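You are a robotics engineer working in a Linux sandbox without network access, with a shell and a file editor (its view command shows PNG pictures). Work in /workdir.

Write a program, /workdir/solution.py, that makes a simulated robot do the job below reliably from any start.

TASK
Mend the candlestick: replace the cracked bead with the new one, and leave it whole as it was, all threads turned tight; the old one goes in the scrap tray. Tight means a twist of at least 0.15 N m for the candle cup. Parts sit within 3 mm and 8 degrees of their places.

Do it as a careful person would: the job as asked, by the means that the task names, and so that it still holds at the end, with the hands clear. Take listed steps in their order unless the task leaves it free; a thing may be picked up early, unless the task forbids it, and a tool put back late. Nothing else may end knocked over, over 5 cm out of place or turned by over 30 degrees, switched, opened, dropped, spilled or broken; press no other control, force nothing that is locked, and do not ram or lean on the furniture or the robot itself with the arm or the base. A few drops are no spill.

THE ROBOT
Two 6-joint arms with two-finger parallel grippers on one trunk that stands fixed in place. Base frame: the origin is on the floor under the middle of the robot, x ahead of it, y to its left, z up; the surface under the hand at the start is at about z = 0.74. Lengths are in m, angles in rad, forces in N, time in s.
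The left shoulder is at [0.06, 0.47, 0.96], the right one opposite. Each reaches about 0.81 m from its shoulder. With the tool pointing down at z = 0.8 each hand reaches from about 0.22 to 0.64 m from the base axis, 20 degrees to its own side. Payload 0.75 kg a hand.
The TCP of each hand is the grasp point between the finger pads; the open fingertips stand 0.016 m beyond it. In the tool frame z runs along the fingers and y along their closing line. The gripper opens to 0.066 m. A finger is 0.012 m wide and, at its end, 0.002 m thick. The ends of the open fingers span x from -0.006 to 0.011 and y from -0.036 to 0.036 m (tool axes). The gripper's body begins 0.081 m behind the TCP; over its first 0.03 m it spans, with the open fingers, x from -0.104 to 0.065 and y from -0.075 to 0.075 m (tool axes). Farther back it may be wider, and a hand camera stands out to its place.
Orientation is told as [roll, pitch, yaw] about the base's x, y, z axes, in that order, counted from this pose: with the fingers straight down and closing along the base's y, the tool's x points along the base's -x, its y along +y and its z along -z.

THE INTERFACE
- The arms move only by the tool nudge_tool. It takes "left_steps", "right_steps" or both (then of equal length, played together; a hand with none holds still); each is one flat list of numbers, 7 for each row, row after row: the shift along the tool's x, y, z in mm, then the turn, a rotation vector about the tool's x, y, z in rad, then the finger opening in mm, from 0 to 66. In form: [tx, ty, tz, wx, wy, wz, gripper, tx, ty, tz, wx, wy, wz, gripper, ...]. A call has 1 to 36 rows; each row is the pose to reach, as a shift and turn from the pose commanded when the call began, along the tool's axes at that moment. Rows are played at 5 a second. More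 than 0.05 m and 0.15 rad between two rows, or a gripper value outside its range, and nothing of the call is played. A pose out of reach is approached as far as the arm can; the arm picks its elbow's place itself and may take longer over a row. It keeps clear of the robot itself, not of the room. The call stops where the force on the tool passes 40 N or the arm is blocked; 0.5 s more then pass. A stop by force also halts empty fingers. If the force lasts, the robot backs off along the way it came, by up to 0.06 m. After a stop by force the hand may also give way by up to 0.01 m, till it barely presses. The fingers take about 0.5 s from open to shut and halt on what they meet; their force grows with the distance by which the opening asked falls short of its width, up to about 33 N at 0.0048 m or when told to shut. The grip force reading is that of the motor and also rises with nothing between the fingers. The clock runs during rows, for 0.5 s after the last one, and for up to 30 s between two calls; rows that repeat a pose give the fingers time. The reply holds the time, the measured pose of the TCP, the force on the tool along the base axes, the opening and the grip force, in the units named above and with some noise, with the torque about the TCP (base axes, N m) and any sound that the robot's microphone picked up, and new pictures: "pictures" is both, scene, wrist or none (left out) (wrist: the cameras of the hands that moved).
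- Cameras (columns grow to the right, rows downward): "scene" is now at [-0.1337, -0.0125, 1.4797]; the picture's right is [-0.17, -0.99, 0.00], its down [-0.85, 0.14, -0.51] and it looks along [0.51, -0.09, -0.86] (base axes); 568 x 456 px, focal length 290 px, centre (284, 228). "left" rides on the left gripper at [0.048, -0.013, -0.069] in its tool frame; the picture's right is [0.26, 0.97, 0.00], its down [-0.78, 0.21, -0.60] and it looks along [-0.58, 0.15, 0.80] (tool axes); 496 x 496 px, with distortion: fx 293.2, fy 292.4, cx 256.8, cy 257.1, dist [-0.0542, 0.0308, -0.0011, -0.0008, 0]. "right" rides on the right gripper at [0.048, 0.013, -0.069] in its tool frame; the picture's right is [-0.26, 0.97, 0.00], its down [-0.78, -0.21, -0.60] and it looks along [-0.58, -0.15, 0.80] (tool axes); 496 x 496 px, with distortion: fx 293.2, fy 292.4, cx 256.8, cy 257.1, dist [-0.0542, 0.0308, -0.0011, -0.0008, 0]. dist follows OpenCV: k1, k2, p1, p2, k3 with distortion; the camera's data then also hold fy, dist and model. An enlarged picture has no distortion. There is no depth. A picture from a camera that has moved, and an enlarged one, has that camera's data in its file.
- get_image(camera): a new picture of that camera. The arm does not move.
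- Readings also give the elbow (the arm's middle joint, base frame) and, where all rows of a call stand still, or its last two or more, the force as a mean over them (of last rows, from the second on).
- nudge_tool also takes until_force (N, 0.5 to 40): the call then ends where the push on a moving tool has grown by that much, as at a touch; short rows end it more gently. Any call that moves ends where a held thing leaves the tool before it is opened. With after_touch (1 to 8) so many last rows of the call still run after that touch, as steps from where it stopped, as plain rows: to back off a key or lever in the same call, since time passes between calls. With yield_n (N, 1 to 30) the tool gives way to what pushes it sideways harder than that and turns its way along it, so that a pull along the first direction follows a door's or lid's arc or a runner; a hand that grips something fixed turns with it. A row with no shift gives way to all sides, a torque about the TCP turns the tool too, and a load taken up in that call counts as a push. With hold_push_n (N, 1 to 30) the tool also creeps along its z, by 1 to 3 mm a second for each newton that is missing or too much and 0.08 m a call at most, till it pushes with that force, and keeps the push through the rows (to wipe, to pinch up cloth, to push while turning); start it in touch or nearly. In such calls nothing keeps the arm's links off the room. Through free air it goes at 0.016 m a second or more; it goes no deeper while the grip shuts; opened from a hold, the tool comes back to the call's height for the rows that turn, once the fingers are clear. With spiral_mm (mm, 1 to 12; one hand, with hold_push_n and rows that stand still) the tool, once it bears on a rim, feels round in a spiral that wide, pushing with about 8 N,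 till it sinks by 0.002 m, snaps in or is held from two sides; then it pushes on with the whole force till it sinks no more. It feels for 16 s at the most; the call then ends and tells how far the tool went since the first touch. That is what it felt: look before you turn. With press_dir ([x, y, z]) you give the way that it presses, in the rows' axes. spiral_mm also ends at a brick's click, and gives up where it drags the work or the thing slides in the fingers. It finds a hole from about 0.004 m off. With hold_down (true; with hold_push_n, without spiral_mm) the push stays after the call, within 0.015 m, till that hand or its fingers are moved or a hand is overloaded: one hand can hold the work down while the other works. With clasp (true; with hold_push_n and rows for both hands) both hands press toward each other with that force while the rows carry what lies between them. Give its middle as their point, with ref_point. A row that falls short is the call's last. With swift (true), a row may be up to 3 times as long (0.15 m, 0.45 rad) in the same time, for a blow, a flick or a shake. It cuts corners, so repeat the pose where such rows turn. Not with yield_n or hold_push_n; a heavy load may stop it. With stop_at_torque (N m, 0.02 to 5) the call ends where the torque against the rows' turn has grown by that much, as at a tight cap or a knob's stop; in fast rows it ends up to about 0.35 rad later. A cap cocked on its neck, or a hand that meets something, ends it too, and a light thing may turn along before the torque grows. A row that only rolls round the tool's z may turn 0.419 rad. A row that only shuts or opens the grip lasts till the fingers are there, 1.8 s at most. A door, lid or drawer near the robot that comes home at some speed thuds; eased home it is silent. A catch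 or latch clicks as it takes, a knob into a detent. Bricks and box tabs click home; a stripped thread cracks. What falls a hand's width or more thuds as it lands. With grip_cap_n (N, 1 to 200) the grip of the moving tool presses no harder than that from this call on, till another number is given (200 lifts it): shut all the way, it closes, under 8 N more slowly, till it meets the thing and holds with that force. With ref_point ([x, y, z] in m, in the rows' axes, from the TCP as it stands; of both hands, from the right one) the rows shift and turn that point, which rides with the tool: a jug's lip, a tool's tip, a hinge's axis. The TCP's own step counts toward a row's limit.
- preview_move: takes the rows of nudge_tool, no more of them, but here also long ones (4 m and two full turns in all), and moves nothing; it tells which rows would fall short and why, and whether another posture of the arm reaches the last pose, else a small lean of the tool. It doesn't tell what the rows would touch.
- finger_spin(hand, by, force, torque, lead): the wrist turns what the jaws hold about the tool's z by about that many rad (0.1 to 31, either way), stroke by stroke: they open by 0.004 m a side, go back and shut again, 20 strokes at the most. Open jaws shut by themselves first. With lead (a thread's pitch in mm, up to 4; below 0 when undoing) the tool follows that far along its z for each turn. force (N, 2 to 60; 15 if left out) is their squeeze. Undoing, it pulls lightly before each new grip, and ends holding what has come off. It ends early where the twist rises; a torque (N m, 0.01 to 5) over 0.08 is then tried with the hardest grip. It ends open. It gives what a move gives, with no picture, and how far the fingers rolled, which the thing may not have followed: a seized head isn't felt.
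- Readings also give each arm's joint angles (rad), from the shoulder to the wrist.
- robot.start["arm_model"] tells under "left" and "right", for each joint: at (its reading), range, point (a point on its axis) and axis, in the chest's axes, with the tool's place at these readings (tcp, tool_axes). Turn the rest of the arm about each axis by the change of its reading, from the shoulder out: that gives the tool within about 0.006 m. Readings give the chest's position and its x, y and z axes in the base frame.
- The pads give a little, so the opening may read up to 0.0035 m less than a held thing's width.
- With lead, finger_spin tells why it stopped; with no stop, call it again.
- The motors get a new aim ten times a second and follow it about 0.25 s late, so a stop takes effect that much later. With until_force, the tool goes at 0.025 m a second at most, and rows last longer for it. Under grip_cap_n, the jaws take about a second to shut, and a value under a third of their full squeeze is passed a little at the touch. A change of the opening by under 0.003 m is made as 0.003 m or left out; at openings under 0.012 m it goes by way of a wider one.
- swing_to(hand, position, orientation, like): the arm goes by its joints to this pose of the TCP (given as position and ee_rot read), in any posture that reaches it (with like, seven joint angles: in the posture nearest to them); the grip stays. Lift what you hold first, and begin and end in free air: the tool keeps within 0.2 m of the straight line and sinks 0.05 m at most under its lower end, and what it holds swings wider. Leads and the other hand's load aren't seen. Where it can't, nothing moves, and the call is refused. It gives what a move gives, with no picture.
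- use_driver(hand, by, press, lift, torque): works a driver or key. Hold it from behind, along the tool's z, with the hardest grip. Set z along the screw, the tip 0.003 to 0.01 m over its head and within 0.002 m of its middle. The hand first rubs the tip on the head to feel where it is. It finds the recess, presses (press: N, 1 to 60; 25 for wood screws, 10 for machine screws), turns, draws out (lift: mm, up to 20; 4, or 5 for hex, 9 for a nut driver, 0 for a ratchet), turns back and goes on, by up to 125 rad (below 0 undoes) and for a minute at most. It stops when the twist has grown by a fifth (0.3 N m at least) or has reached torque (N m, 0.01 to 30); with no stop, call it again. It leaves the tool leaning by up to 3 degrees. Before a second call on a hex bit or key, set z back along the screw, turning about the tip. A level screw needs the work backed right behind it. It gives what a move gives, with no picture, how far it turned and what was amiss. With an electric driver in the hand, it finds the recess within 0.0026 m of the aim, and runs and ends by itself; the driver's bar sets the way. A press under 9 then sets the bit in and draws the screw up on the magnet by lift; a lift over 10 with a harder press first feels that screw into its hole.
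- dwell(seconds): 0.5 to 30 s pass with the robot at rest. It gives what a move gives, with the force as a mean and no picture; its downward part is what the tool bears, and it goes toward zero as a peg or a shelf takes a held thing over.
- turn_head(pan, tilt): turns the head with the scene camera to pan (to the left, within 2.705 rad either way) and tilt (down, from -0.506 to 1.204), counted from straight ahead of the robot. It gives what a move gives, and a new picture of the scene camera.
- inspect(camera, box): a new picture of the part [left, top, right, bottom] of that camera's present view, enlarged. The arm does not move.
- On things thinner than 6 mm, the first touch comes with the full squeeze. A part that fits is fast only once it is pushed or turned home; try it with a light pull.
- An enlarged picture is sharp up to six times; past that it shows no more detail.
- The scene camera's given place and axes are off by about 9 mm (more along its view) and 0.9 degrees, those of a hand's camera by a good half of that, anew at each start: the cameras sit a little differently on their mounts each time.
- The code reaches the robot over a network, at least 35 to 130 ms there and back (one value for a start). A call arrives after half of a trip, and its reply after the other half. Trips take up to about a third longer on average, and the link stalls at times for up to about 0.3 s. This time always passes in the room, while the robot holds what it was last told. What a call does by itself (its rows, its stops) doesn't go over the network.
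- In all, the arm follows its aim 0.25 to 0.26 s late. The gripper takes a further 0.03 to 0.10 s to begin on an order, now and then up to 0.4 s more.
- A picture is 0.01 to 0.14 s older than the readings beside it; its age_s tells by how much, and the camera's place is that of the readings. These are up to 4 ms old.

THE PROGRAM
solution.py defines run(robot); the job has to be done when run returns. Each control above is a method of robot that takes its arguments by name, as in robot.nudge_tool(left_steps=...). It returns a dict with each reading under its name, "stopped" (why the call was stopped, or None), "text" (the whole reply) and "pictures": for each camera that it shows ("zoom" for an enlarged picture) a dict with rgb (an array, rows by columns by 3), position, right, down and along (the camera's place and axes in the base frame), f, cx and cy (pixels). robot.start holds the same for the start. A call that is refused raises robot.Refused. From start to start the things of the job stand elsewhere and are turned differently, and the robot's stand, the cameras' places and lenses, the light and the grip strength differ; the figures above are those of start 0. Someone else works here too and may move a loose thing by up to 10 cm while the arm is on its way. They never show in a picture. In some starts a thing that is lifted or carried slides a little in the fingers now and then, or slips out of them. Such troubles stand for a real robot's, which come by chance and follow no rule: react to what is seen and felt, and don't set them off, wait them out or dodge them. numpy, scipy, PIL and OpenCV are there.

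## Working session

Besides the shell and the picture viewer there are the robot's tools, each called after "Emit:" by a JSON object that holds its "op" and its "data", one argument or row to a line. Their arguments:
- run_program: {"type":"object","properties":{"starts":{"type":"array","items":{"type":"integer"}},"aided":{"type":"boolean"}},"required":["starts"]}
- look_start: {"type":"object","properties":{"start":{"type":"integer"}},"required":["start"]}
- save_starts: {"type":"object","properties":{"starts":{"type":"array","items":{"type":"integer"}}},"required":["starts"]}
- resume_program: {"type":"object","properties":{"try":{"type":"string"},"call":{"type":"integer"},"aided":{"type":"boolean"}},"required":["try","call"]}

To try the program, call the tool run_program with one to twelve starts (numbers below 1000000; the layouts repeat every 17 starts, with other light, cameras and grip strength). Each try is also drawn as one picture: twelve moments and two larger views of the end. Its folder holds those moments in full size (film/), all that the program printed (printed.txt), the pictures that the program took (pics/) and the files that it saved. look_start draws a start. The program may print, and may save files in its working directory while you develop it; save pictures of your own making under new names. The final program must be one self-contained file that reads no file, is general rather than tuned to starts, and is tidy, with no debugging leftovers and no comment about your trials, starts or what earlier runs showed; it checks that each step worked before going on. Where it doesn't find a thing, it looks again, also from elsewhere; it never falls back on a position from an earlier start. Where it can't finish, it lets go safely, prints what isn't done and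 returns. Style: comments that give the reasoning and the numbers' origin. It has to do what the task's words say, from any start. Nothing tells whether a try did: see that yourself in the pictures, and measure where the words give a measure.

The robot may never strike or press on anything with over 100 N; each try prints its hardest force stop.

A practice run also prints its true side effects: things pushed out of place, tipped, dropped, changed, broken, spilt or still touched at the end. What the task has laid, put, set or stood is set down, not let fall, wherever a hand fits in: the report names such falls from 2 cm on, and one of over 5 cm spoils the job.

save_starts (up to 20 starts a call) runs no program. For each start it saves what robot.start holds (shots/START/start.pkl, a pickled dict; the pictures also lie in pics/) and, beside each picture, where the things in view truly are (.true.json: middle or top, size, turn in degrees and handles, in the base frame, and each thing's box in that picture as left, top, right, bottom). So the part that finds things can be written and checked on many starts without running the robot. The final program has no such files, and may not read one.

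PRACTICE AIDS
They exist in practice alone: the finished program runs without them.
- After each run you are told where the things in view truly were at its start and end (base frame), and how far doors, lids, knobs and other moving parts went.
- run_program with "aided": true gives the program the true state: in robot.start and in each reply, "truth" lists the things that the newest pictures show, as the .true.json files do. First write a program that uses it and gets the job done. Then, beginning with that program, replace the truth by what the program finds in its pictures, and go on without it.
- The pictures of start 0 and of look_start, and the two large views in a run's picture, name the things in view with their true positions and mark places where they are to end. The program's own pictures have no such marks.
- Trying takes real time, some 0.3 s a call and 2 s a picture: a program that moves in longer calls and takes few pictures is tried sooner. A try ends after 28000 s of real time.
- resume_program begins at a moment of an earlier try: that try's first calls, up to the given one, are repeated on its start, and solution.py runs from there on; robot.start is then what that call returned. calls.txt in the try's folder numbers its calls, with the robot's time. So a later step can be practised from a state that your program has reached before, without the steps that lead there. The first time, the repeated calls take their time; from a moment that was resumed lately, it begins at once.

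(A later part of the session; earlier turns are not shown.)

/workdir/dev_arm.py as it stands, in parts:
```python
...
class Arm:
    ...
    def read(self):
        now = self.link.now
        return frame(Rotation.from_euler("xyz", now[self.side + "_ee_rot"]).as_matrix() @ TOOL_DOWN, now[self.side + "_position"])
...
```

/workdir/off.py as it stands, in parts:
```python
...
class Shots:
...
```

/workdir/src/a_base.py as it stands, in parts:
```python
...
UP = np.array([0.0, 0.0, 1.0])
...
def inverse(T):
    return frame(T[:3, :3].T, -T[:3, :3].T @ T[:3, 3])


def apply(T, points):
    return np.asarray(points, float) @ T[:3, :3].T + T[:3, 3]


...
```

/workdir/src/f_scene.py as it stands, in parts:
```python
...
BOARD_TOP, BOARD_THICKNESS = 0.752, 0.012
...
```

```bash
cd /workdir && grep -v "conv" runs/025_start27/log.txt | sed -n '150,215p' | sed 's/  */ /g' | sed 's/| foot[^|]*//; s/| pan.*//' | cut -c1-170; grep "tq .* lag" runs/025_start2[67]/log.txt | awk '{print $4,$5,$6,$7,$8}' | awk '{printf "%s/%s ", $2,$4}'
```

```text
 < grip (66.0,) F [0.8, 0.3, 0.6] gap 0.066 gf 0.1
 > search (drip pan) #109 t=236.4 r=598
 < travel r #110 to [ -64.9 -171.8 170. ] miss 1.7 0.5 0.011 F [3.8, 3.1, 0.7] gap 0.066 gf 0.1 twist 0.00 q [0.7 0.19 1.8 0. 1.11 0.06]
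 < look shot 24 board True fingers 2 tcp [ -62.9 -170.8 170.9] gap 0.066 | cup [ -72. -123. 19.] y2.0 t0 
CHECKPOINT 111_bring_collar 111
 > bring (upper collar, on the bench) #111 t=238.7 r=604
 > plan (upper collar, on the bench) #111 t=238.7 r=604
 < plan (right, H[ 3. 0. 18.]z[ 0. 0. -1.], T[ 2.1 2.2 107. ]z[ 0. 0. -1.])
 > pick (right, H[ 3. 0. 18.]z[ 0. 0. -1.], T[ 2.1 2.2 107. ]z[ 0. 0. -1.], upper collar) #111 t=238.7 r=607
 < travel r #112 to [ 2.1 2.2 143. ] miss 1.3 -0.9 0.005 F [2.5, 3.0, -0.1] gap 0.0412 gf 0.0 twist -0.00 q [0.86 0.82 0.84 0.01 1.44 0.04]
 < look shot 25 board True fingers 2 tcp [ 1. 2.9 142.1] gap 0.0412 | cup [ -72. -123. 19.] y2.0 t0 
 < sight upper collar on the rod mid [ 1. -1. 93.8] off [ 1. -1. 0.3] foot [ 0.8 -0.7 0. ]
 < move r #114 to [ 3.1 1.2 143.3] miss 1.6 3.0 0.004 F [2.7, 4.2, 0.9] gap 0.0412 gf 0.0
 < move r #115 to [ 3.1 1.2 143.3] miss 1.5 -2.1 0.008 F [-2.4, -3.7, -2.4] gap 0.0412 gf 0.1
 < move r #116 to [ 3.1 1.2 107.3] miss 0.6 0.6 0.004 F [-2.0, -0.5, 0.4] gap 0.0412 gf 0.1
 < look shot 26 board True fingers 2 tcp [ 3. 0.5 107.8] gap 0.0412 | cup [ -72. -123. 19.] y2.0 t0 
 < sight upper collar on the rod mid [ 0.8 -1.2 94. ] off [-0.3 -0.1 0.2] foot [ 0.8 -0.7 0. ]
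 < grip (0, 15) F [1.4, 0.9, 1.9] gap 0.0259 gf 13.0
 < move r #119 to [ 3.2 1.3 143.7] miss 0.9 -2.7 0.002 F [4.5, 4.5, 0.7] gap 0.0259 gf 12.7
 > put (right, upper collar, on the bench) #119 t=257.1 r=635
 < look shot 27 board True fingers 2 tcp [ 2.8 1.9 140.9] gap 0.0259 | cup [ -72. -123. 19.] y2.0 t0 
 < see_held held mid [ 2.3 0. 14.7] axis [-0.002 0.001 -1. ] world mid [ 1.2 0.3 126.2]
 > set_down (right, upper collar, T[ -94.9 -184.9 0. ]z[0. 0. 1.]) #120 t=257.1 r=637
 < travel r #121 to [ -93.1 -183.5 59.2] miss 2.7 -3.3 0.007 F [-2.8, -2.2, -1.1] gap 0.0259 gf 12.6 twist -0.00 q [0.72 0.32 2.06 0.01 0.72 0.05]
 < look shot 28 board True fingers 2 tcp [ -94.5 -186.5 55.8] gap 0.0259 | cup [ -72. -123. 19.] y2.0 t0 
 < see_held held mid [ 2.5 0. 14.5] axis [-0.002 0.001 -1. ] world mid [ -96.6 -188.1 41.3] cpu 1.6
 < move r #123 to [ -92.9 -183.4 24. ] miss 0.2 -0.3 0.002 F [0.7, 1.4, -0.1] gap 0.0259 gf 13.0
 < look shot 29 board False fingers 2 tcp [ -93. -183.6 23.7] gap 0.0259 | cup [ -72. -123. 19.] y2.0 t0 
 < see_held held mid [ 2.3 -0.5 14.6] axis [-0.002 0.001 -1. ] world mid [ -94.6 -185.3 9.1] cpu 1.8
 < move r #125 to [ -93.4 -183.2 17.6] miss 0.4 0.0 0.002 F [1.3, 1.0, -0.7] gap 0.0259 gf 13.1
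 > let_go (right, upper collar, T[ -94.9 -184.9 0. ]z[0. 0. 1.]) #125 t=270.3 r=666
 < grip (41.5,) F [1.0, 0.7, -0.8] gap 0.0419 gf 0.1
 < move r #127 to [ -93.8 -182.4 57.6] miss 1.7 2.2 0.008 F [-0.6, -0.2, -1.7] gap 0.0419 gf 0.1
 < look shot 30 board True fingers 2 tcp [ -93.7 -180.6 59.7] gap 0.0419 | cup [ -72. -123. 19.] y2.0 t0 
 < sight upper collar on the bench mid [ -96.3 -184.9 4.5] off [-1.3 -0.3 -0. ] foot [ 0.8 -0.7 0. ] cpu 1.7
CHECKPOINT 128_bring_bead 128
 > bring (cracked bead, in the tray) #128 t=273.9 r=674
 > plan (cracked bead, in the tray) #128 t=273.9 r=674
 < plan (right, H[ 4.3 0. 20.4]z[-0.1 0. -1. ], T[ 1.6 1.7 83.8]z[ 0.07 0.07 -1. ])
 > pick (right, H[ 4.3 0. 20.4]z[-0.1 0. -1. ], T[ 1.6 1.7 83.8]z[ 0.07 0.07 -1. ], cracked bead) #128 t=273.9 r=676
 < travel r #129 to [ 1.6 1.7 145.8] miss 2.3 2.2 0.002 F [0.7, -0.3, 0.2] gap 0.0469 gf 0.1 twist -0.00 q [ 0.87 0.72 1. -0. 1.27 0.05]
 < look shot 31 board True fingers 2 tcp [ 1. 4. 148.1] gap 0.0469 | cup [ -72. -123. 19.] y2.0 t0 
 < sight cracked bead on the rod mid [ 1.1 -0.9 75.9] off [ 1.1 -0.9 -0.1] foot [ 1. -0.6 0. ]
 < move r #131 to [ 2.7 0.7 145.6] miss 1.0 -0.5 0.003 F [-3.3, -3.6, -1.8] gap 0.0469 gf 0.1
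 < move r #132 to [ 2.7 0.7 83.6] miss 0.8 1.0 0.002 F [-1.7, -0.6, -0.4] gap 0.0469 gf 0.0
 < move r #133 to [ 2.7 0.7 83.6] miss 0.5 0.1 0.004 F [0.7, 1.4, -0.5] gap 0.0469 gf 0.0
 < look shot 32 board True fingers 2 tcp [ 3. 0.6 83.6] gap 0.0469 | cup [ -72. -123. 19.] y2.0 t0 
 < sight cracked bead on the rod mid [ 1.2 -1. 75.9] off [ 0. -0. -0.] foot [ 0.9 -0.7 0. ]
 < grip (0, 15) F [3.3, 2.4, 1.2] gap 0.0306 gf 15.4
 < move r #136 to [ 3.1 0.8 145.6] miss 0.7 -3.0 0.002 F [-0.7, -0.8, -2.4] gap 0.0306 gf 16.3
 > put (right, cracked bead, in the tray) #136 t=293.5 r=708
 < look shot 33 board True fingers 2 tcp [ 2.5 1.1 142.6] gap 0.0306 | cup [ -72. -123. 19.] y2.0 t0 
 < see_held held mid [ 2.8 -0.1 8. ] axis [-0.103 -0.001 -0.995] world mid [ 1.3 -0.4 134.4]
 > set_down (right, cracked bead, T[ 62.2 -180.3 4. ]z[0. 0. 1.]) #137 t=293.5 r=710
 < travel r #138 to [ 64. -179.8 65.2] miss 0.2 -1.0 0.005 F [-1.3, -1.1, -0.4] gap 0.0306 gf 16.0 twist -0.30 q [ 0.53 0.59 1.54 -0.04 0.87 0.38]
 < look shot 34 board False fingers 2 tcp [ 63.9 -179.8 64.2] gap 0.0306 | cup [ -72. -123. 19.] y2.0 t0 
 < see_held held mid [ 2.5 -0.7 7.8] axis [-0.103 -0.001 -0.995] world mid [ 62.4 -180.8 56.2]
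 < move r #140 to [ 63.7 -179.3 30. ] miss 0.6 0.1 0.003 F [-0.9, 0.2, -1.5] gap 0.0306 gf 16.4
 < look shot 35 board False fingers 2 tcp [ 63.5 -178.8 30.1] gap 0.0306 | cup [ -72. -123. 19.] y2.0 t0 
 < see_held held mid [ 1.4 -0.8 9. ] axis [-0.103 -0.001 -0.995] world mid [ 63.2 -179.7 21. ]
 < move r #142 to [ 62.4 -179.4 24.6] miss 0.3 -0.4 0.003 F [3.3, 2.7, 5.1] gap 0.0306 gf 16.3
 > let_go (right, cracked bead, T[ 62.2 -180.3 4. ]z[0. 0. 1.]) #142 t=305.1 r=734
 < grip (47.0,) F [-0.8, -0.6, -0.2] gap 0.0465 gf 0.1
 < move r #144 to [ 62.7 -179.6 64.4] miss 0.3 0.5 0.004 F [1.1, 0.7, -2.8] gap 0.0465 gf 0.1
 < look shot 36 board False fingers 2 tcp [ 63. -179.5 64.9] gap 0.0465 | cup [ -72. -123. 19.] y2.0 t0 
 < sight cracked bead in the tray mid [ 61.7 -180.4 16.7] off [-0.8 0. -0.3] foot [ 0.9 -0.7 0. ]
0.127/0.018 0.186/0.028 0.196/0.029 0.167/0.026 0.139/0.020 0.140/0.026 0.107/0.019 0.148/0.026 0.126/0.023 0.177/0.025 0.178/0.025 0.227/0.025 0.296/0.031 0.282/0.039 0.160/0.016 0.218/0.026 0.219/0.025 0.170/0.021 0.159/0.023 0.139/0.012 0.170/0.014 0.121/0.012 0.149/0.016 0.102/0.016 0.219/0.024 0.190/0.024 0.239/0.025 0.221/0.025 0.218/0.027 0.292/0.028 0.258/0.024 
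```

```bash
cd /workdir && grep  "shot 2[345] " runs/025_start27/log.txt | sed 's/  */ /g' | cut -c1-330;  grep -n "^ > \|    > search\|RAISED" runs/025_start27/log.txt | cut -c1-110; grep "shot \(3[0-9]\|4[0-9]\|5[0-9]\) " runs/025_start27/log.txt | sed 's/  */ /g; s/tcp.*| foot/foot/; s/| cup.*| pan/pan/; s/| collar.*//' | cut -c1-120 | awk 'NR%3==0'
```

```text
 < look shot 23 board True fingers 2 tcp [ 3.2 2. 140.4] gap 0.0555 | foot [ 1. -1. 56.] y-89.0 t0 | cup [ -72. -123. 19.] y2.0 t0 | pan [ 2. -1. 128.] y-89.0 t0 | collar [ 1. -2. 93.] y-89.0 t0 | cracked [ 1. -2. 76.] y-89.0 t0 | new [114. 131. 13.] y160.0 t0
 < look shot 24 board True fingers 2 tcp [ -62.9 -170.8 170.9] gap 0.066 | foot [ 1. -1. 56.] y-89.0 t0 | cup [ -72. -123. 19.] y2.0 t0 | pan [ -1. -95. 5.] y-98.0 t0 | collar [ 1. -2. 93.] y-89.0 t0 | cracked [ 1. -2. 76.] y-89.0 t0 | new [114. 131. 13.] y160.0 t0
 < look shot 25 board True fingers 2 tcp [ 1. 2.9 142.1] gap 0.0412 | foot [ 1. -1. 56.] y-89.0 t0 | cup [ -72. -123. 19.] y2.0 t0 | pan [ -1. -95. 5.] y-98.0 t0 | collar [ 1. -2. 93.] y-89.0 t0 | cracked [ 1. -2. 76.] y-89.0 t0 | new [114. 131. 13.] y160.0 t0
1: > survey () #0 t=0.0 r=0
6: > calibrate (right) #7 t=7.6 r=17
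15: > calibrate (left) #15 t=25.1 r=41
26: > unscrew () #24 t=46.0 r=69
101: > bring (candle cup, on the bench) #80 t=180.8 r=491
155: > bring (drip pan, on the bench) #98 t=216.4 r=562
179:             < play RAISED Setback: the right arm stopped short (stopped in row 8 (right hand): the held t
180:          < travel RAISED Setback: the right arm stopped short (stopped in row 8 (right hand): the held th
181:       < set_down RAISED Setback: the right arm stopped short (stopped in row 8 (right hand): the held thi
182:    < put RAISED Setback: the right arm stopped short (stopped in row 8 (right hand): the held thing left 
185:    > search (drip pan) #109 t=236.4 r=598
190: > bring (upper collar, on the bench) #111 t=238.7 r=604
267: > bring (cracked bead, in the tray) #128 t=273.9 r=674
321: > bring (new bead, on the rod) #145 t=308.6 r=741
406:       < thread RAISED Setback: it doesn't go down over the rod
407:    < put RAISED Setback: it doesn't go down over the rod
482:       < thread RAISED Setback: it doesn't go down over the rod
483:    < put RAISED Setback: it doesn't go down over the rod
518:       < thread RAISED Setback: the foot isn't to be seen
519:    < put RAISED Setback: the foot isn't to be seen
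561:       < thread RAISED Setback: the foot isn't to be seen
562:    < put RAISED Setback: the foot isn't to be seen
604:       < thread RAISED Setback: the foot isn't to be seen
605:    < put RAISED Setback: the foot isn't to be seen
647:       < thread RAISED Setback: the foot isn't to be seen
648:    < put RAISED Setback: the foot isn't to be seen
690:       < thread RAISED Setback: the foot isn't to be seen
691:    < put RAISED Setback: the foot isn't to be seen
772:       < thread RAISED Setback: it doesn't go down over the rod
773:    < put RAISED Setback: it doesn't go down over the rod
842:       < thread RAISED Setback: it doesn't go down over the rod
843:    < put RAISED Setback: it doesn't go down over the rod
900: > bring (upper collar, on the rod) #229 t=486.9 r=1115
971: > bring (drip pan, on the rod) #252 t=537.9 r=1195
1021:       < thread RAISED Setback: it doesn't go down over the rod
1022:    < put RAISED Setback: it doesn't go down over the rod
1080: > bring (candle cup, on the rod) #289 t=608.9 r=1321
1141: > tighten () #309 t=647.6 r=1398
 < look shot 32 board True fingers 2 foot [ 1. -1. 56.] y-89.0 t0 pan [ -1. -95. 5.] y-98.0 t0 
 < look shot 35 board False fingers 2 foot [ 1. -1. 56.] y-89.0 t0 pan [ -1. -95. 5.] y-98.0 t0 
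 < look shot 38 board False fingers 2 foot [ 1. -1. 56.] y-89.0 t0 pan [ -1. -95. 5.] y-98.0 t0 | cracked [ 60. -180. 17
 < look shot 41 board True fingers 2 foot [ 1. -1. 56.] y-89.0 t0 pan [ -1. -95. 5.] y-98.0 t0 | cracked [ 60. -180. 17.
 < look shot 44 board True fingers 2 foot [ 1. -1. 56.] y-89.0 t0 pan [ -1. -95. 5.] y-98.0 t0 | cracked [ 60. -180. 17.
 < look shot 47 board True fingers 2 foot [ 1. -1. 56.] y-89.0 t0 pan [ -1. -95. 5.] y-98.0 t0 
 < look shot 50 board False fingers 2 foot [ 1. -1. 56.] y-89.0 t0 pan [ -1. -95. 5.] y-98.0 t0 | cracked [ 60. -180. 17
 < look shot 53 board False fingers 2 foot [ 1. -1. 56.] y-89.0 t0 pan [ -1. -95. 5.] y-98.0 t0 
 < look shot 56 board False fingers 2 foot [ 1. -1. 56.] y-89.0 t0 pan [ -1. -95. 5.] y-98.0 t0 | cracked [ 60. -180. 17
 < look shot 59 board True fingers 2 foot [ 1. -1. 56.] y-89.0 t0 pan [ -1. -95. 5.] y-98.0 t0 | cracked [ 60. -180. 17.
```

```bash
cd /workdir && sed -n '321,520p' runs/025_start27/log.txt | grep -v "conv .* False\|conv \(cup\|pan\|collar\)" | sed 's/  */ /g; s/| cup.*| new/| new/; s/gap 0.0[0-9]*//; s/fingers 2//' | cut -c1-175 | head -75;  sed -n '995,1022p' runs/025_start27/log.txt | grep -v "conv .* False\|conv \(cup\|bead\|collar\)" | sed 's/  */ /g; s/| cup.*| pan/| pan/; s/| collar.*//; s/gap 0.0[0-9]*//; s/fingers 2//' | cut -c1-175
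```

```text
 > bring (new bead, on the rod) #145 t=308.6 r=741
 > plan (new bead, on the rod) #145 t=308.6 r=741
 < plan (left, H[10. 0. 19.8]z[-0.48 0. -0.88], T[114.9 132.9 21.9]z[ 0.38 -0.29 -0.88])
 > pick (left, H[10. 0. 19.8]z[-0.48 0. -0.88], T[114.9 132.9 21.9]z[ 0.38 -0.29 -0.88], new bead) #145 t=308.6 r=745
 < travel r #146 to [-150.9 -346.9 248. ] miss 0.9 2.1 0.010 F [2.6, 1.1, 1.2]  gf 0.0 twist -0.28 q [ 0.34 -0.43 2.18 0. 1.34 0.34]
 < travel l #147 to [114.9 132.9 61.9] miss 0.6 0.5 0.006 F [-2.6, 2.1, -0.1]  gf 0.1 twist -0.00 q [ 0.65 0.81 1.23 0.04 0.63 -0.03]
 < look shot 37 board False  tcp [114.9 133.6 62.6]  | foot [ 1. -1. 56.] y-89.0 t0 | new [114. 131. 13.] y160.0 t0
 conv bead True score 0.83 met 0.92
 < sight new bead on the bench mid [115.1 131.1 13.1] off [-0.3 -1.4 0.4] foot [ 0.9 -0.7 0. ]
 < move l #149 to [114.5 131.6 62.2] miss 1.3 0.1 0.002 F [-2.9, 1.8, -0.4]  gf 0.0
 < move l #150 to [114.5 131.6 22.2] miss 0.4 -0.3 0.002 F [-2.0, 1.9, -1.3]  gf 0.0
 < look shot 38 board False  tcp [114.6 132. 22. ]  | foot [ 1. -1. 56.] y-89.0 t0 | new [114. 131. 13.] y160.0 t0
 conv bead True score 0.77 met 0.91
 < sight new bead on the bench mid [115.2 131. 13.6] off [ 0.1 -0.1 0.5] foot [ 0.9 -0.7 0. ]
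 < grip (0, 15) F [-1.7, 0.4, 0.3]  gf 12.7
 < move l #153 to [115.7 131.4 63.5] miss 1.3 -4.4 0.007 F [1.8, -1.9, -2.0]  gf 12.6
 > put (left, new bead, on the rod) #153 t=333.6 r=780
 < look shot 39 board False  tcp [115. 132.5 59.1]  | foot [ 1. -1. 56.] y-89.0 t0 | new [114. 132. 49.] y160.0 t0
 conv bead True score 0.73 met 0.90
 < see_held held mid [4.7 0.4 8.8] axis [-0.483 0.003 -0.875] world mid [115.3 132.7 49.1]
 > thread (left, new bead, T[ 0.9 -0.7 63. ]z[ 0. -0. 1.]) #154 t=333.6 r=782
 < travel l #155 to [ 0.5 -0.8 148. ] miss 2.6 -1.1 0.004 F [0.3, -1.2, 0.7]  gf 12.8 twist 0.00 q [ 0.94 0.76 1.03 0.03 0.87 -0.01]
 < look shot 40 board True  tcp [ -2.4 -1.9 145.6]  | foot [ 1. -1. 56.] y-89.0 t0 | new [ -2. -2. 135.] y144.0 t0
 conv bead True score 0.69 met 0.88
 < see_held held mid [5. 0.2 8.3] axis [-0.484 0.003 -0.875] world mid [ -2.4 -1.4 135.9] cpu 1.2
 < move l #157 to [ 1. -1.5 139.7] miss 1.8 -1.5 0.008 F [0.9, -1.7, -0.2]  gf 12.7
 < move l #158 to [ 1. -1.5 139.7] miss 1.0 -1.1 0.003 F [3.5, -2.7, -1.1]  gf 13.1
 < move l #159 to [ 1. -1.5 139.7] miss 1.4 1.8 0.008 F [2.2, -2.6, -0.1]  gf 12.5
 < move l #160 to [ 1. -1.5 139.7] miss 1.6 -3.7 0.006 F [-0.6, 2.6, -1.0]  gf 12.7
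 < move l #161 to [ 1. -1.5 139.7] miss 0.7 0.5 0.004 F [0.5, -0.3, 0.1]  gf 12.5
 < move l #162 to [ 1. -1.5 125.7] miss 0.2 -0.6 0.006 F [-3.1, 5.1, -2.3]  gf 13.0
 < look shot 41 board True  tcp [ 1.2 -1.6 124.8]  | foot [ 1. -1. 56.] y-89.0 t0 | new [ 1. -1. 115.] y145.0 t0
 conv bead True score 0.71 met 0.83
 < see_held held mid [5. 0.3 8.2] axis [-0.484 0.003 -0.875] world mid [ 1.2 -1.1 115.2] cpu 1.5
 < move l #164 to [ 1. -1.6 84.1] miss 1.4 1.9 0.003 F [-1.7, 2.4, 3.5]  gf 12.4
 < look shot 42 board True  tcp [ 1.5 -2.6 85.7]  | foot [ 1. -1. 56.] y-89.0 t0 | new [ 1. -2. 76.] y144.0 t0
 conv bead True score 0.64 met 0.57
 < see_held held mid [4.5 0.3 7.7] axis [-0.826 0.033 -0.563] world mid [ 1.6 -2.3 76.8] cpu 1.7
 < thread RAISED Setback: it doesn't go down over the rod
 < put RAISED Setback: it doesn't go down over the rod
 > recover () #165 t=356.1 r=833
 < move l #166 to [ 1.5 -2.6 160. ] miss 0.1 -2.6 0.007 F [-2.1, 2.5, -2.2]  gf 12.0
 > put (left, new bead, on the rod) #166 t=361.9 r=846
 < look shot 43 board True  tcp [ 1.5 -2.9 157.6]  | foot [ 1. -1. 56.] y-89.0 t0 | new [ 2. -2. 148.] y144.0 t0
 conv bead True score 0.80 met 0.85
 conv bead True score 0.69 met 0.86
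 < see_held held mid [5.2 0.2 7.6] axis [-0.498 0.031 -0.866] world mid [ 1.1 -2. 148.4]
 > thread (left, new bead, T[ 1.1 -1.1 63. ]z[ 0. -0. 1.]) #167 t=361.9 r=848
 < travel l #168 to [ 1.1 -1.9 147.1] miss 0.4 -4.3 0.006 F [2.1, -3.4, -2.1]  gf 12.9 twist -0.01 q [ 0.94 0.76 1.04 0.01 0.84 -0.02]
 < look shot 44 board True  tcp [ 1.5 -2. 142.7]  | foot [ 1. -1. 56.] y-89.0 t0 | new [ 2. -2. 133.] y143.0 t2
 conv bead True score 0.58 met 0.67
 conv bead True score 0.65 met 0.79
 < see_held held mid [ 5.1 -0. 7.3] axis [-0.498 0.03 -0.866] world mid [ 1.2 -1.3 133.8] cpu 1.1
 < move l #170 to [ 1.4 -2.1 138.9] miss 1.0 2.8 0.007 F [0.6, -0.9, 0.4]  gf 12.1
 < move l #171 to [ 1.4 -2.1 138.9] miss 0.2 -1.2 0.001 F [-0.6, 0.0, -0.2]  gf 12.4
 < move l #172 to [ 1.4 -2.1 124.9] miss 0.4 0.2 0.005 F [-2.3, 2.5, -1.2]  gf 12.6
 < look shot 45 board True  tcp [ 1.2 -1.7 125.1]  | foot [ 1. -1. 56.] y-89.0 t0 | new [ 1. -1. 115.] y144.0 t2
 conv bead True score 0.67 met 0.76
 < see_held held mid [ 5.1 -0.1 8. ] axis [-0.498 0.03 -0.867] world mid [ 1. -1.2 115.6] cpu 1.6
 < move l #174 to [ 1.3 -1.8 84. ] miss 0.6 1.9 0.004 F [0.2, -0.3, 3.5]  gf 12.3
 < look shot 46 board True  tcp [ 1.3 -2.4 86. ]  | foot [ 1. -1. 56.] y-89.0 t0 | new [ 1. -2. 76.] y143.0 t1
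 conv bead True score 0.60 met 0.50
 < see_held held mid [ 5.3 -0.2 7.3] axis [-0.839 0.059 -0.541] world mid [ 0.8 -1.5 77. ] cpu 1.8
 < thread RAISED Setback: it doesn't go down over the rod
 < put RAISED Setback: it doesn't go down over the rod
 > recover () #175 t=376.5 r=885
 < move l #176 to [ 1.3 -2.4 160. ] miss 0.6 -3.4 0.006 F [2.2, -2.9, -1.5]  gf 13.4
 > put (left, new bead, on the rod) #176 t=382.3 r=897
 < look shot 47 board True  tcp [ 1.1 -1.9 156.7]  | foot [ 1. -1. 56.] y-89.0 t0 | new [ 1. -1. 147.] y143.0 t1
 conv bead True score 0.77 met 0.89
 conv bead True score 0.63 met 0.56
 < see_held held mid [5.7 0.1 6.5] axis [-0.839 0.059 -0.541] world mid [ 0.4 -0.3 148.3]
 > thread (left, new bead, T[ 1.2 -1.3 63. ]z[ 0. -0. 1.]) #177 t=382.3 r=899
 < travel l #178 to [ 0.5 1. 146.2] miss 0.6 -1.1 0.005 F [0.9, -0.6, -0.4]  gf 12.4 twist -0.60 q [ 0.75 0.7 1.37 1.3 0.64 -1.75]
 < look shot 48 board False  tcp [ 0.7 1.5 145.2]  | foot [ 1. -1. 56.] y-89.0 t0 | new [ 2. -1. 135.] y110.0 t27
 < look shot 79 board True  tcp [ -0.6 -98.2 57.7]  | foot [ 1. -1. 56.] y-89.0 t0 | pan [ -2. -96. 43.] y-98.0 t0 | cracked [ 60. -180. 17.] y-126.0 t0 | new [ 2. -2. 76.] y1
 conv pan True score 0.62 met 0.71
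 < see_held held mid [ 2.9 -0.4 13.2] axis [ 0.001 0.004 -1. ] world mid [ -2.9 -96.3 44.6]
 > thread (right, drip pan, T[ 0.7 -0.7 98. ]z[-0. 0. 1.]) #264 t=561.8 r=1234
 < travel r #265 to [ 2.5 1.7 143.7] miss 0.9 0.3 0.003 F [2.3, 2.2, 0.0]  gf 14.2 twist -0.00 q [0.85 0.82 0.84 0.01 1.44 0.04]
 < look shot 80 board True  tcp [ 3.8 1. 143.7]  | foot [ 1. -1. 56.] y-89.0 t0 | pan [ 2. -3. 129.] y-5.0 t0 
 conv pan True score 0.71 met 0.57
 < see_held held mid [ 3.4 -0.3 16.5] axis [ 0.149 0.024 -0.988] world mid [ 1.6 -1.6 127.2]
 < move r #267 to [ 4.9 3.5 138.4] miss 2.5 10.3 0.025 F [-4.5, -4.7, 3.7]  gf 13.4
 < move r #268 to [ 4.9 3.5 138.4] miss 2.1 -11.1 0.023 F [4.7, 5.8, 0.6]  gf 13.5
 < move r #269 to [ 4.9 3.5 138.4] miss 1.4 -8.9 0.017 F [5.9, 7.5, -2.8]  gf 13.4
 < move r #270 to [ 4.9 3.5 138.4] miss 1.1 -2.7 0.006 F [4.3, 5.0, -1.3]  gf 13.3
 < move r #271 to [ 4.9 3.5 138.4] miss 2.6 -14.1 0.025 F [6.2, 7.2, -2.5]  gf 13.8
 < move r #272 to [ 4.9 3.5 138.4] miss 0.8 -0.7 0.005 F [5.7, 5.5, -2.0]  gf 12.9
 < move r #273 to [ 4.9 3.5 124.4] miss 1.3 11.2 0.018 F [-5.6, -5.9, -0.7]  gf 13.1
 < look shot 81 board True  tcp [ 5.2 3.7 135.4]  | foot [ 1. -1. 56.] y-89.0 t0 | pan [ 2. -1. 122.] y-15.0 t43 
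 < see_held held mid [ 3.4 -0.3 16.5] axis [ 0.149 0.024 -0.988] world mid [ 1.3 -0.3 119.5]
 < thread RAISED Setback: it doesn't go down over the rod
 < put RAISED Setback: it doesn't go down over the rod
```

```bash
cd /workdir && cat >> off.py <<'EOF'
def true_of(m,name):
    for t in m['truth'] or []:
        n=t['name']
        if n=='gilt collar' and 'centre' in t: n='lower collar' if abs(t['centre'][2]-.8105)<.002 else 'upper collar'
        if n==name and 'centre' in t: return t
def true_origin(S):
    for s in S.S:
        t=s.get('truth') and true_of(s,'repair board')
        if t: return np.array(t['centre'])*[1,1,0]+BOARD_TOP*UP
def true_point(m,t,O=None):
    b=true_of(m,'repair board'); O=np.array(b['centre'])*[1,1,0]+BOARD_TOP*UP if b else O
    return apply(m['board'],np.array(t['centre'])-O)
EOF
cat > t.py <<'EOF'
exec(open('/workdir/off.py').read())
for r in ('022_start1','025_start26','025_start27','025_start33'):
    S=Shots(r); O=true_origin(S); last=None; print(r)
    for k,m in enumerate(S.S):
        if m.get('part'):
            t=true_of(m,m['part'])
            if t is None: continue
            h=apply(inverse(m['tool']),true_point(m,t,O))
            if m['part']!=last or k!=lk+1: print('\n  ',k,m['part'],end=' ')
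            print(f"({h[0]*1e3:.0f},{h[1]*1e3:.0f},{h[2]*1e3:.0f}|{t['tilt']})",end=' '); last=m['part']; lk=k
    print()
print(S.S[5]['truth'][0])
EOF
python3 t.py
```

```text
022_start1

   17 candle cup (4,-1,15|1) (4,-1,14|1) (4,0,14|0) 
   23 drip pan (3,-1,14|0) (3,-0,13|0) (3,-0,13|0) 
   29 upper collar (4,0,13|0) (4,-0,12|0) (4,0,13|0) 
   35 cracked bead (3,-1,7|0) (2,-0,7|0) (3,-0,7|0) 
   41 new bead (1,0,9|0) (3,0,10|0) (3,1,10|2) (2,1,10|1) 
   49 upper collar (2,-1,14|1) 
   53 upper collar (2,-0,14|180) (2,-1,15|180) (2,-1,15|180) (2,-1,15|180) 
   60 drip pan (3,-1,13|0) (3,-1,19|0) (4,-1,19|0) (3,-1,19|0) 
   67 candle cup (2,-0,14|0) (2,-1,15|0) (2,0,14|0) (2,0,14|0) 
025_start26

   17 candle cup (4,-1,13|0) (3,0,13|1) (3,-0,12|0) 
   23 drip pan (2,-1,13|0) (3,-1,13|0) (3,-1,12|0) 
   29 upper collar (4,-1,15|0) (3,-0,13|0) (3,-0,13|0) 
   35 cracked bead (3,-1,6|1) (3,-0,7|0) (3,-0,7|0) 
   43 new bead (3,-0,7|0) (4,-0,7|0) (3,-1,7|0) (3,-1,7|0) 
   50 upper collar (3,-0,13|0) (3,-1,14|0) (3,-0,14|3) (3,-1,13|1) 
   57 drip pan (3,1,12|0) (3,-1,12|5) (3,-1,12|0) (3,-1,13|0) 
   64 candle cup (2,-0,14|0) (2,-1,14|1) (2,-1,14|0) (2,-1,14|0) 
025_start27

   17 candle cup (4,-1,14|0) (2,-0,12|0) (2,0,13|0) 
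   23 drip pan (3,-1,12|0) 
   27 upper collar (3,-0,14|0) (3,0,13|1) (3,-1,14|0) 
   33 cracked bead (3,-0,7|0) (4,0,7|0) (3,0,8|0) 
   39 new bead (5,-1,9|0) (5,0,9|0) (5,0,8|0) (5,-0,8|0) (5,1,8|0) (5,0,9|2) (6,-0,8|2) (6,0,8|1) (6,1,8|1) (8,1,7|27) (7,1,7|26) (7,1,7|27) (8,1,8|27) (7,1,7|27) (7,1,7|27) (7,1,7|27) (7,2,7|27) (8,1,7|27) (7,1,7|27) (7,0,8|2) (6,0,8|2) (7,1,8|2) (6,1,9|2) (7,1,7|18) (7,0,8|8) (7,0,6|0) (6,-0,7|0) (7,0,7|1) (7,1,7|1) (6,0,6|0) 
   72 upper collar (2,1,14|1) (2,-0,15|1) (2,0,15|0) (3,-0,15|1) 
   79 drip pan (3,1,15|0) (3,-1,15|0) (3,-1,14|43) (2,-0,2|45) (3,2,14|1) (3,0,13|1) (3,0,13|1) 
   89 candle cup (3,-0,14|0) (3,0,14|0) (3,-0,14|0) (4,0,14|0) 
025_start33

   17 candle cup (2,-1,15|0) (1,1,14|1) (1,1,14|1) 
   23 drip pan (3,-1,13|0) (1,-2,12|1) (1,-1,12|0) 
   29 upper collar (2,-0,14|0) (3,-1,12|0) (2,-1,13|0) 
   35 cracked bead (2,-1,6|0) (1,1,8|0) (2,2,7|0) 
   41 new bead (2,1,7|0) (3,-0,9|0) (2,-1,8|0) (3,-1,9|0) 
   48 upper collar (3,-1,14|0) (2,-1,15|0) (2,-0,15|0) (2,-1,14|0) 
   55 drip pan (3,1,14|0) (3,-1,14|1) (4,-1,13|5) (4,-0,14|1) 
   62 candle cup (3,1,12|0) (3,-1,14|1) (3,-0,13|7) (4,-1,13|0) 
{'name': 'silver stem', 'centre': [0.38, -0.148, 0.791], 'size': [0.023, 0.023, 0.03], 'yaw': -90.0, 'tilt': 0, 'foot_top_z': [0.776, 0.806]}
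```

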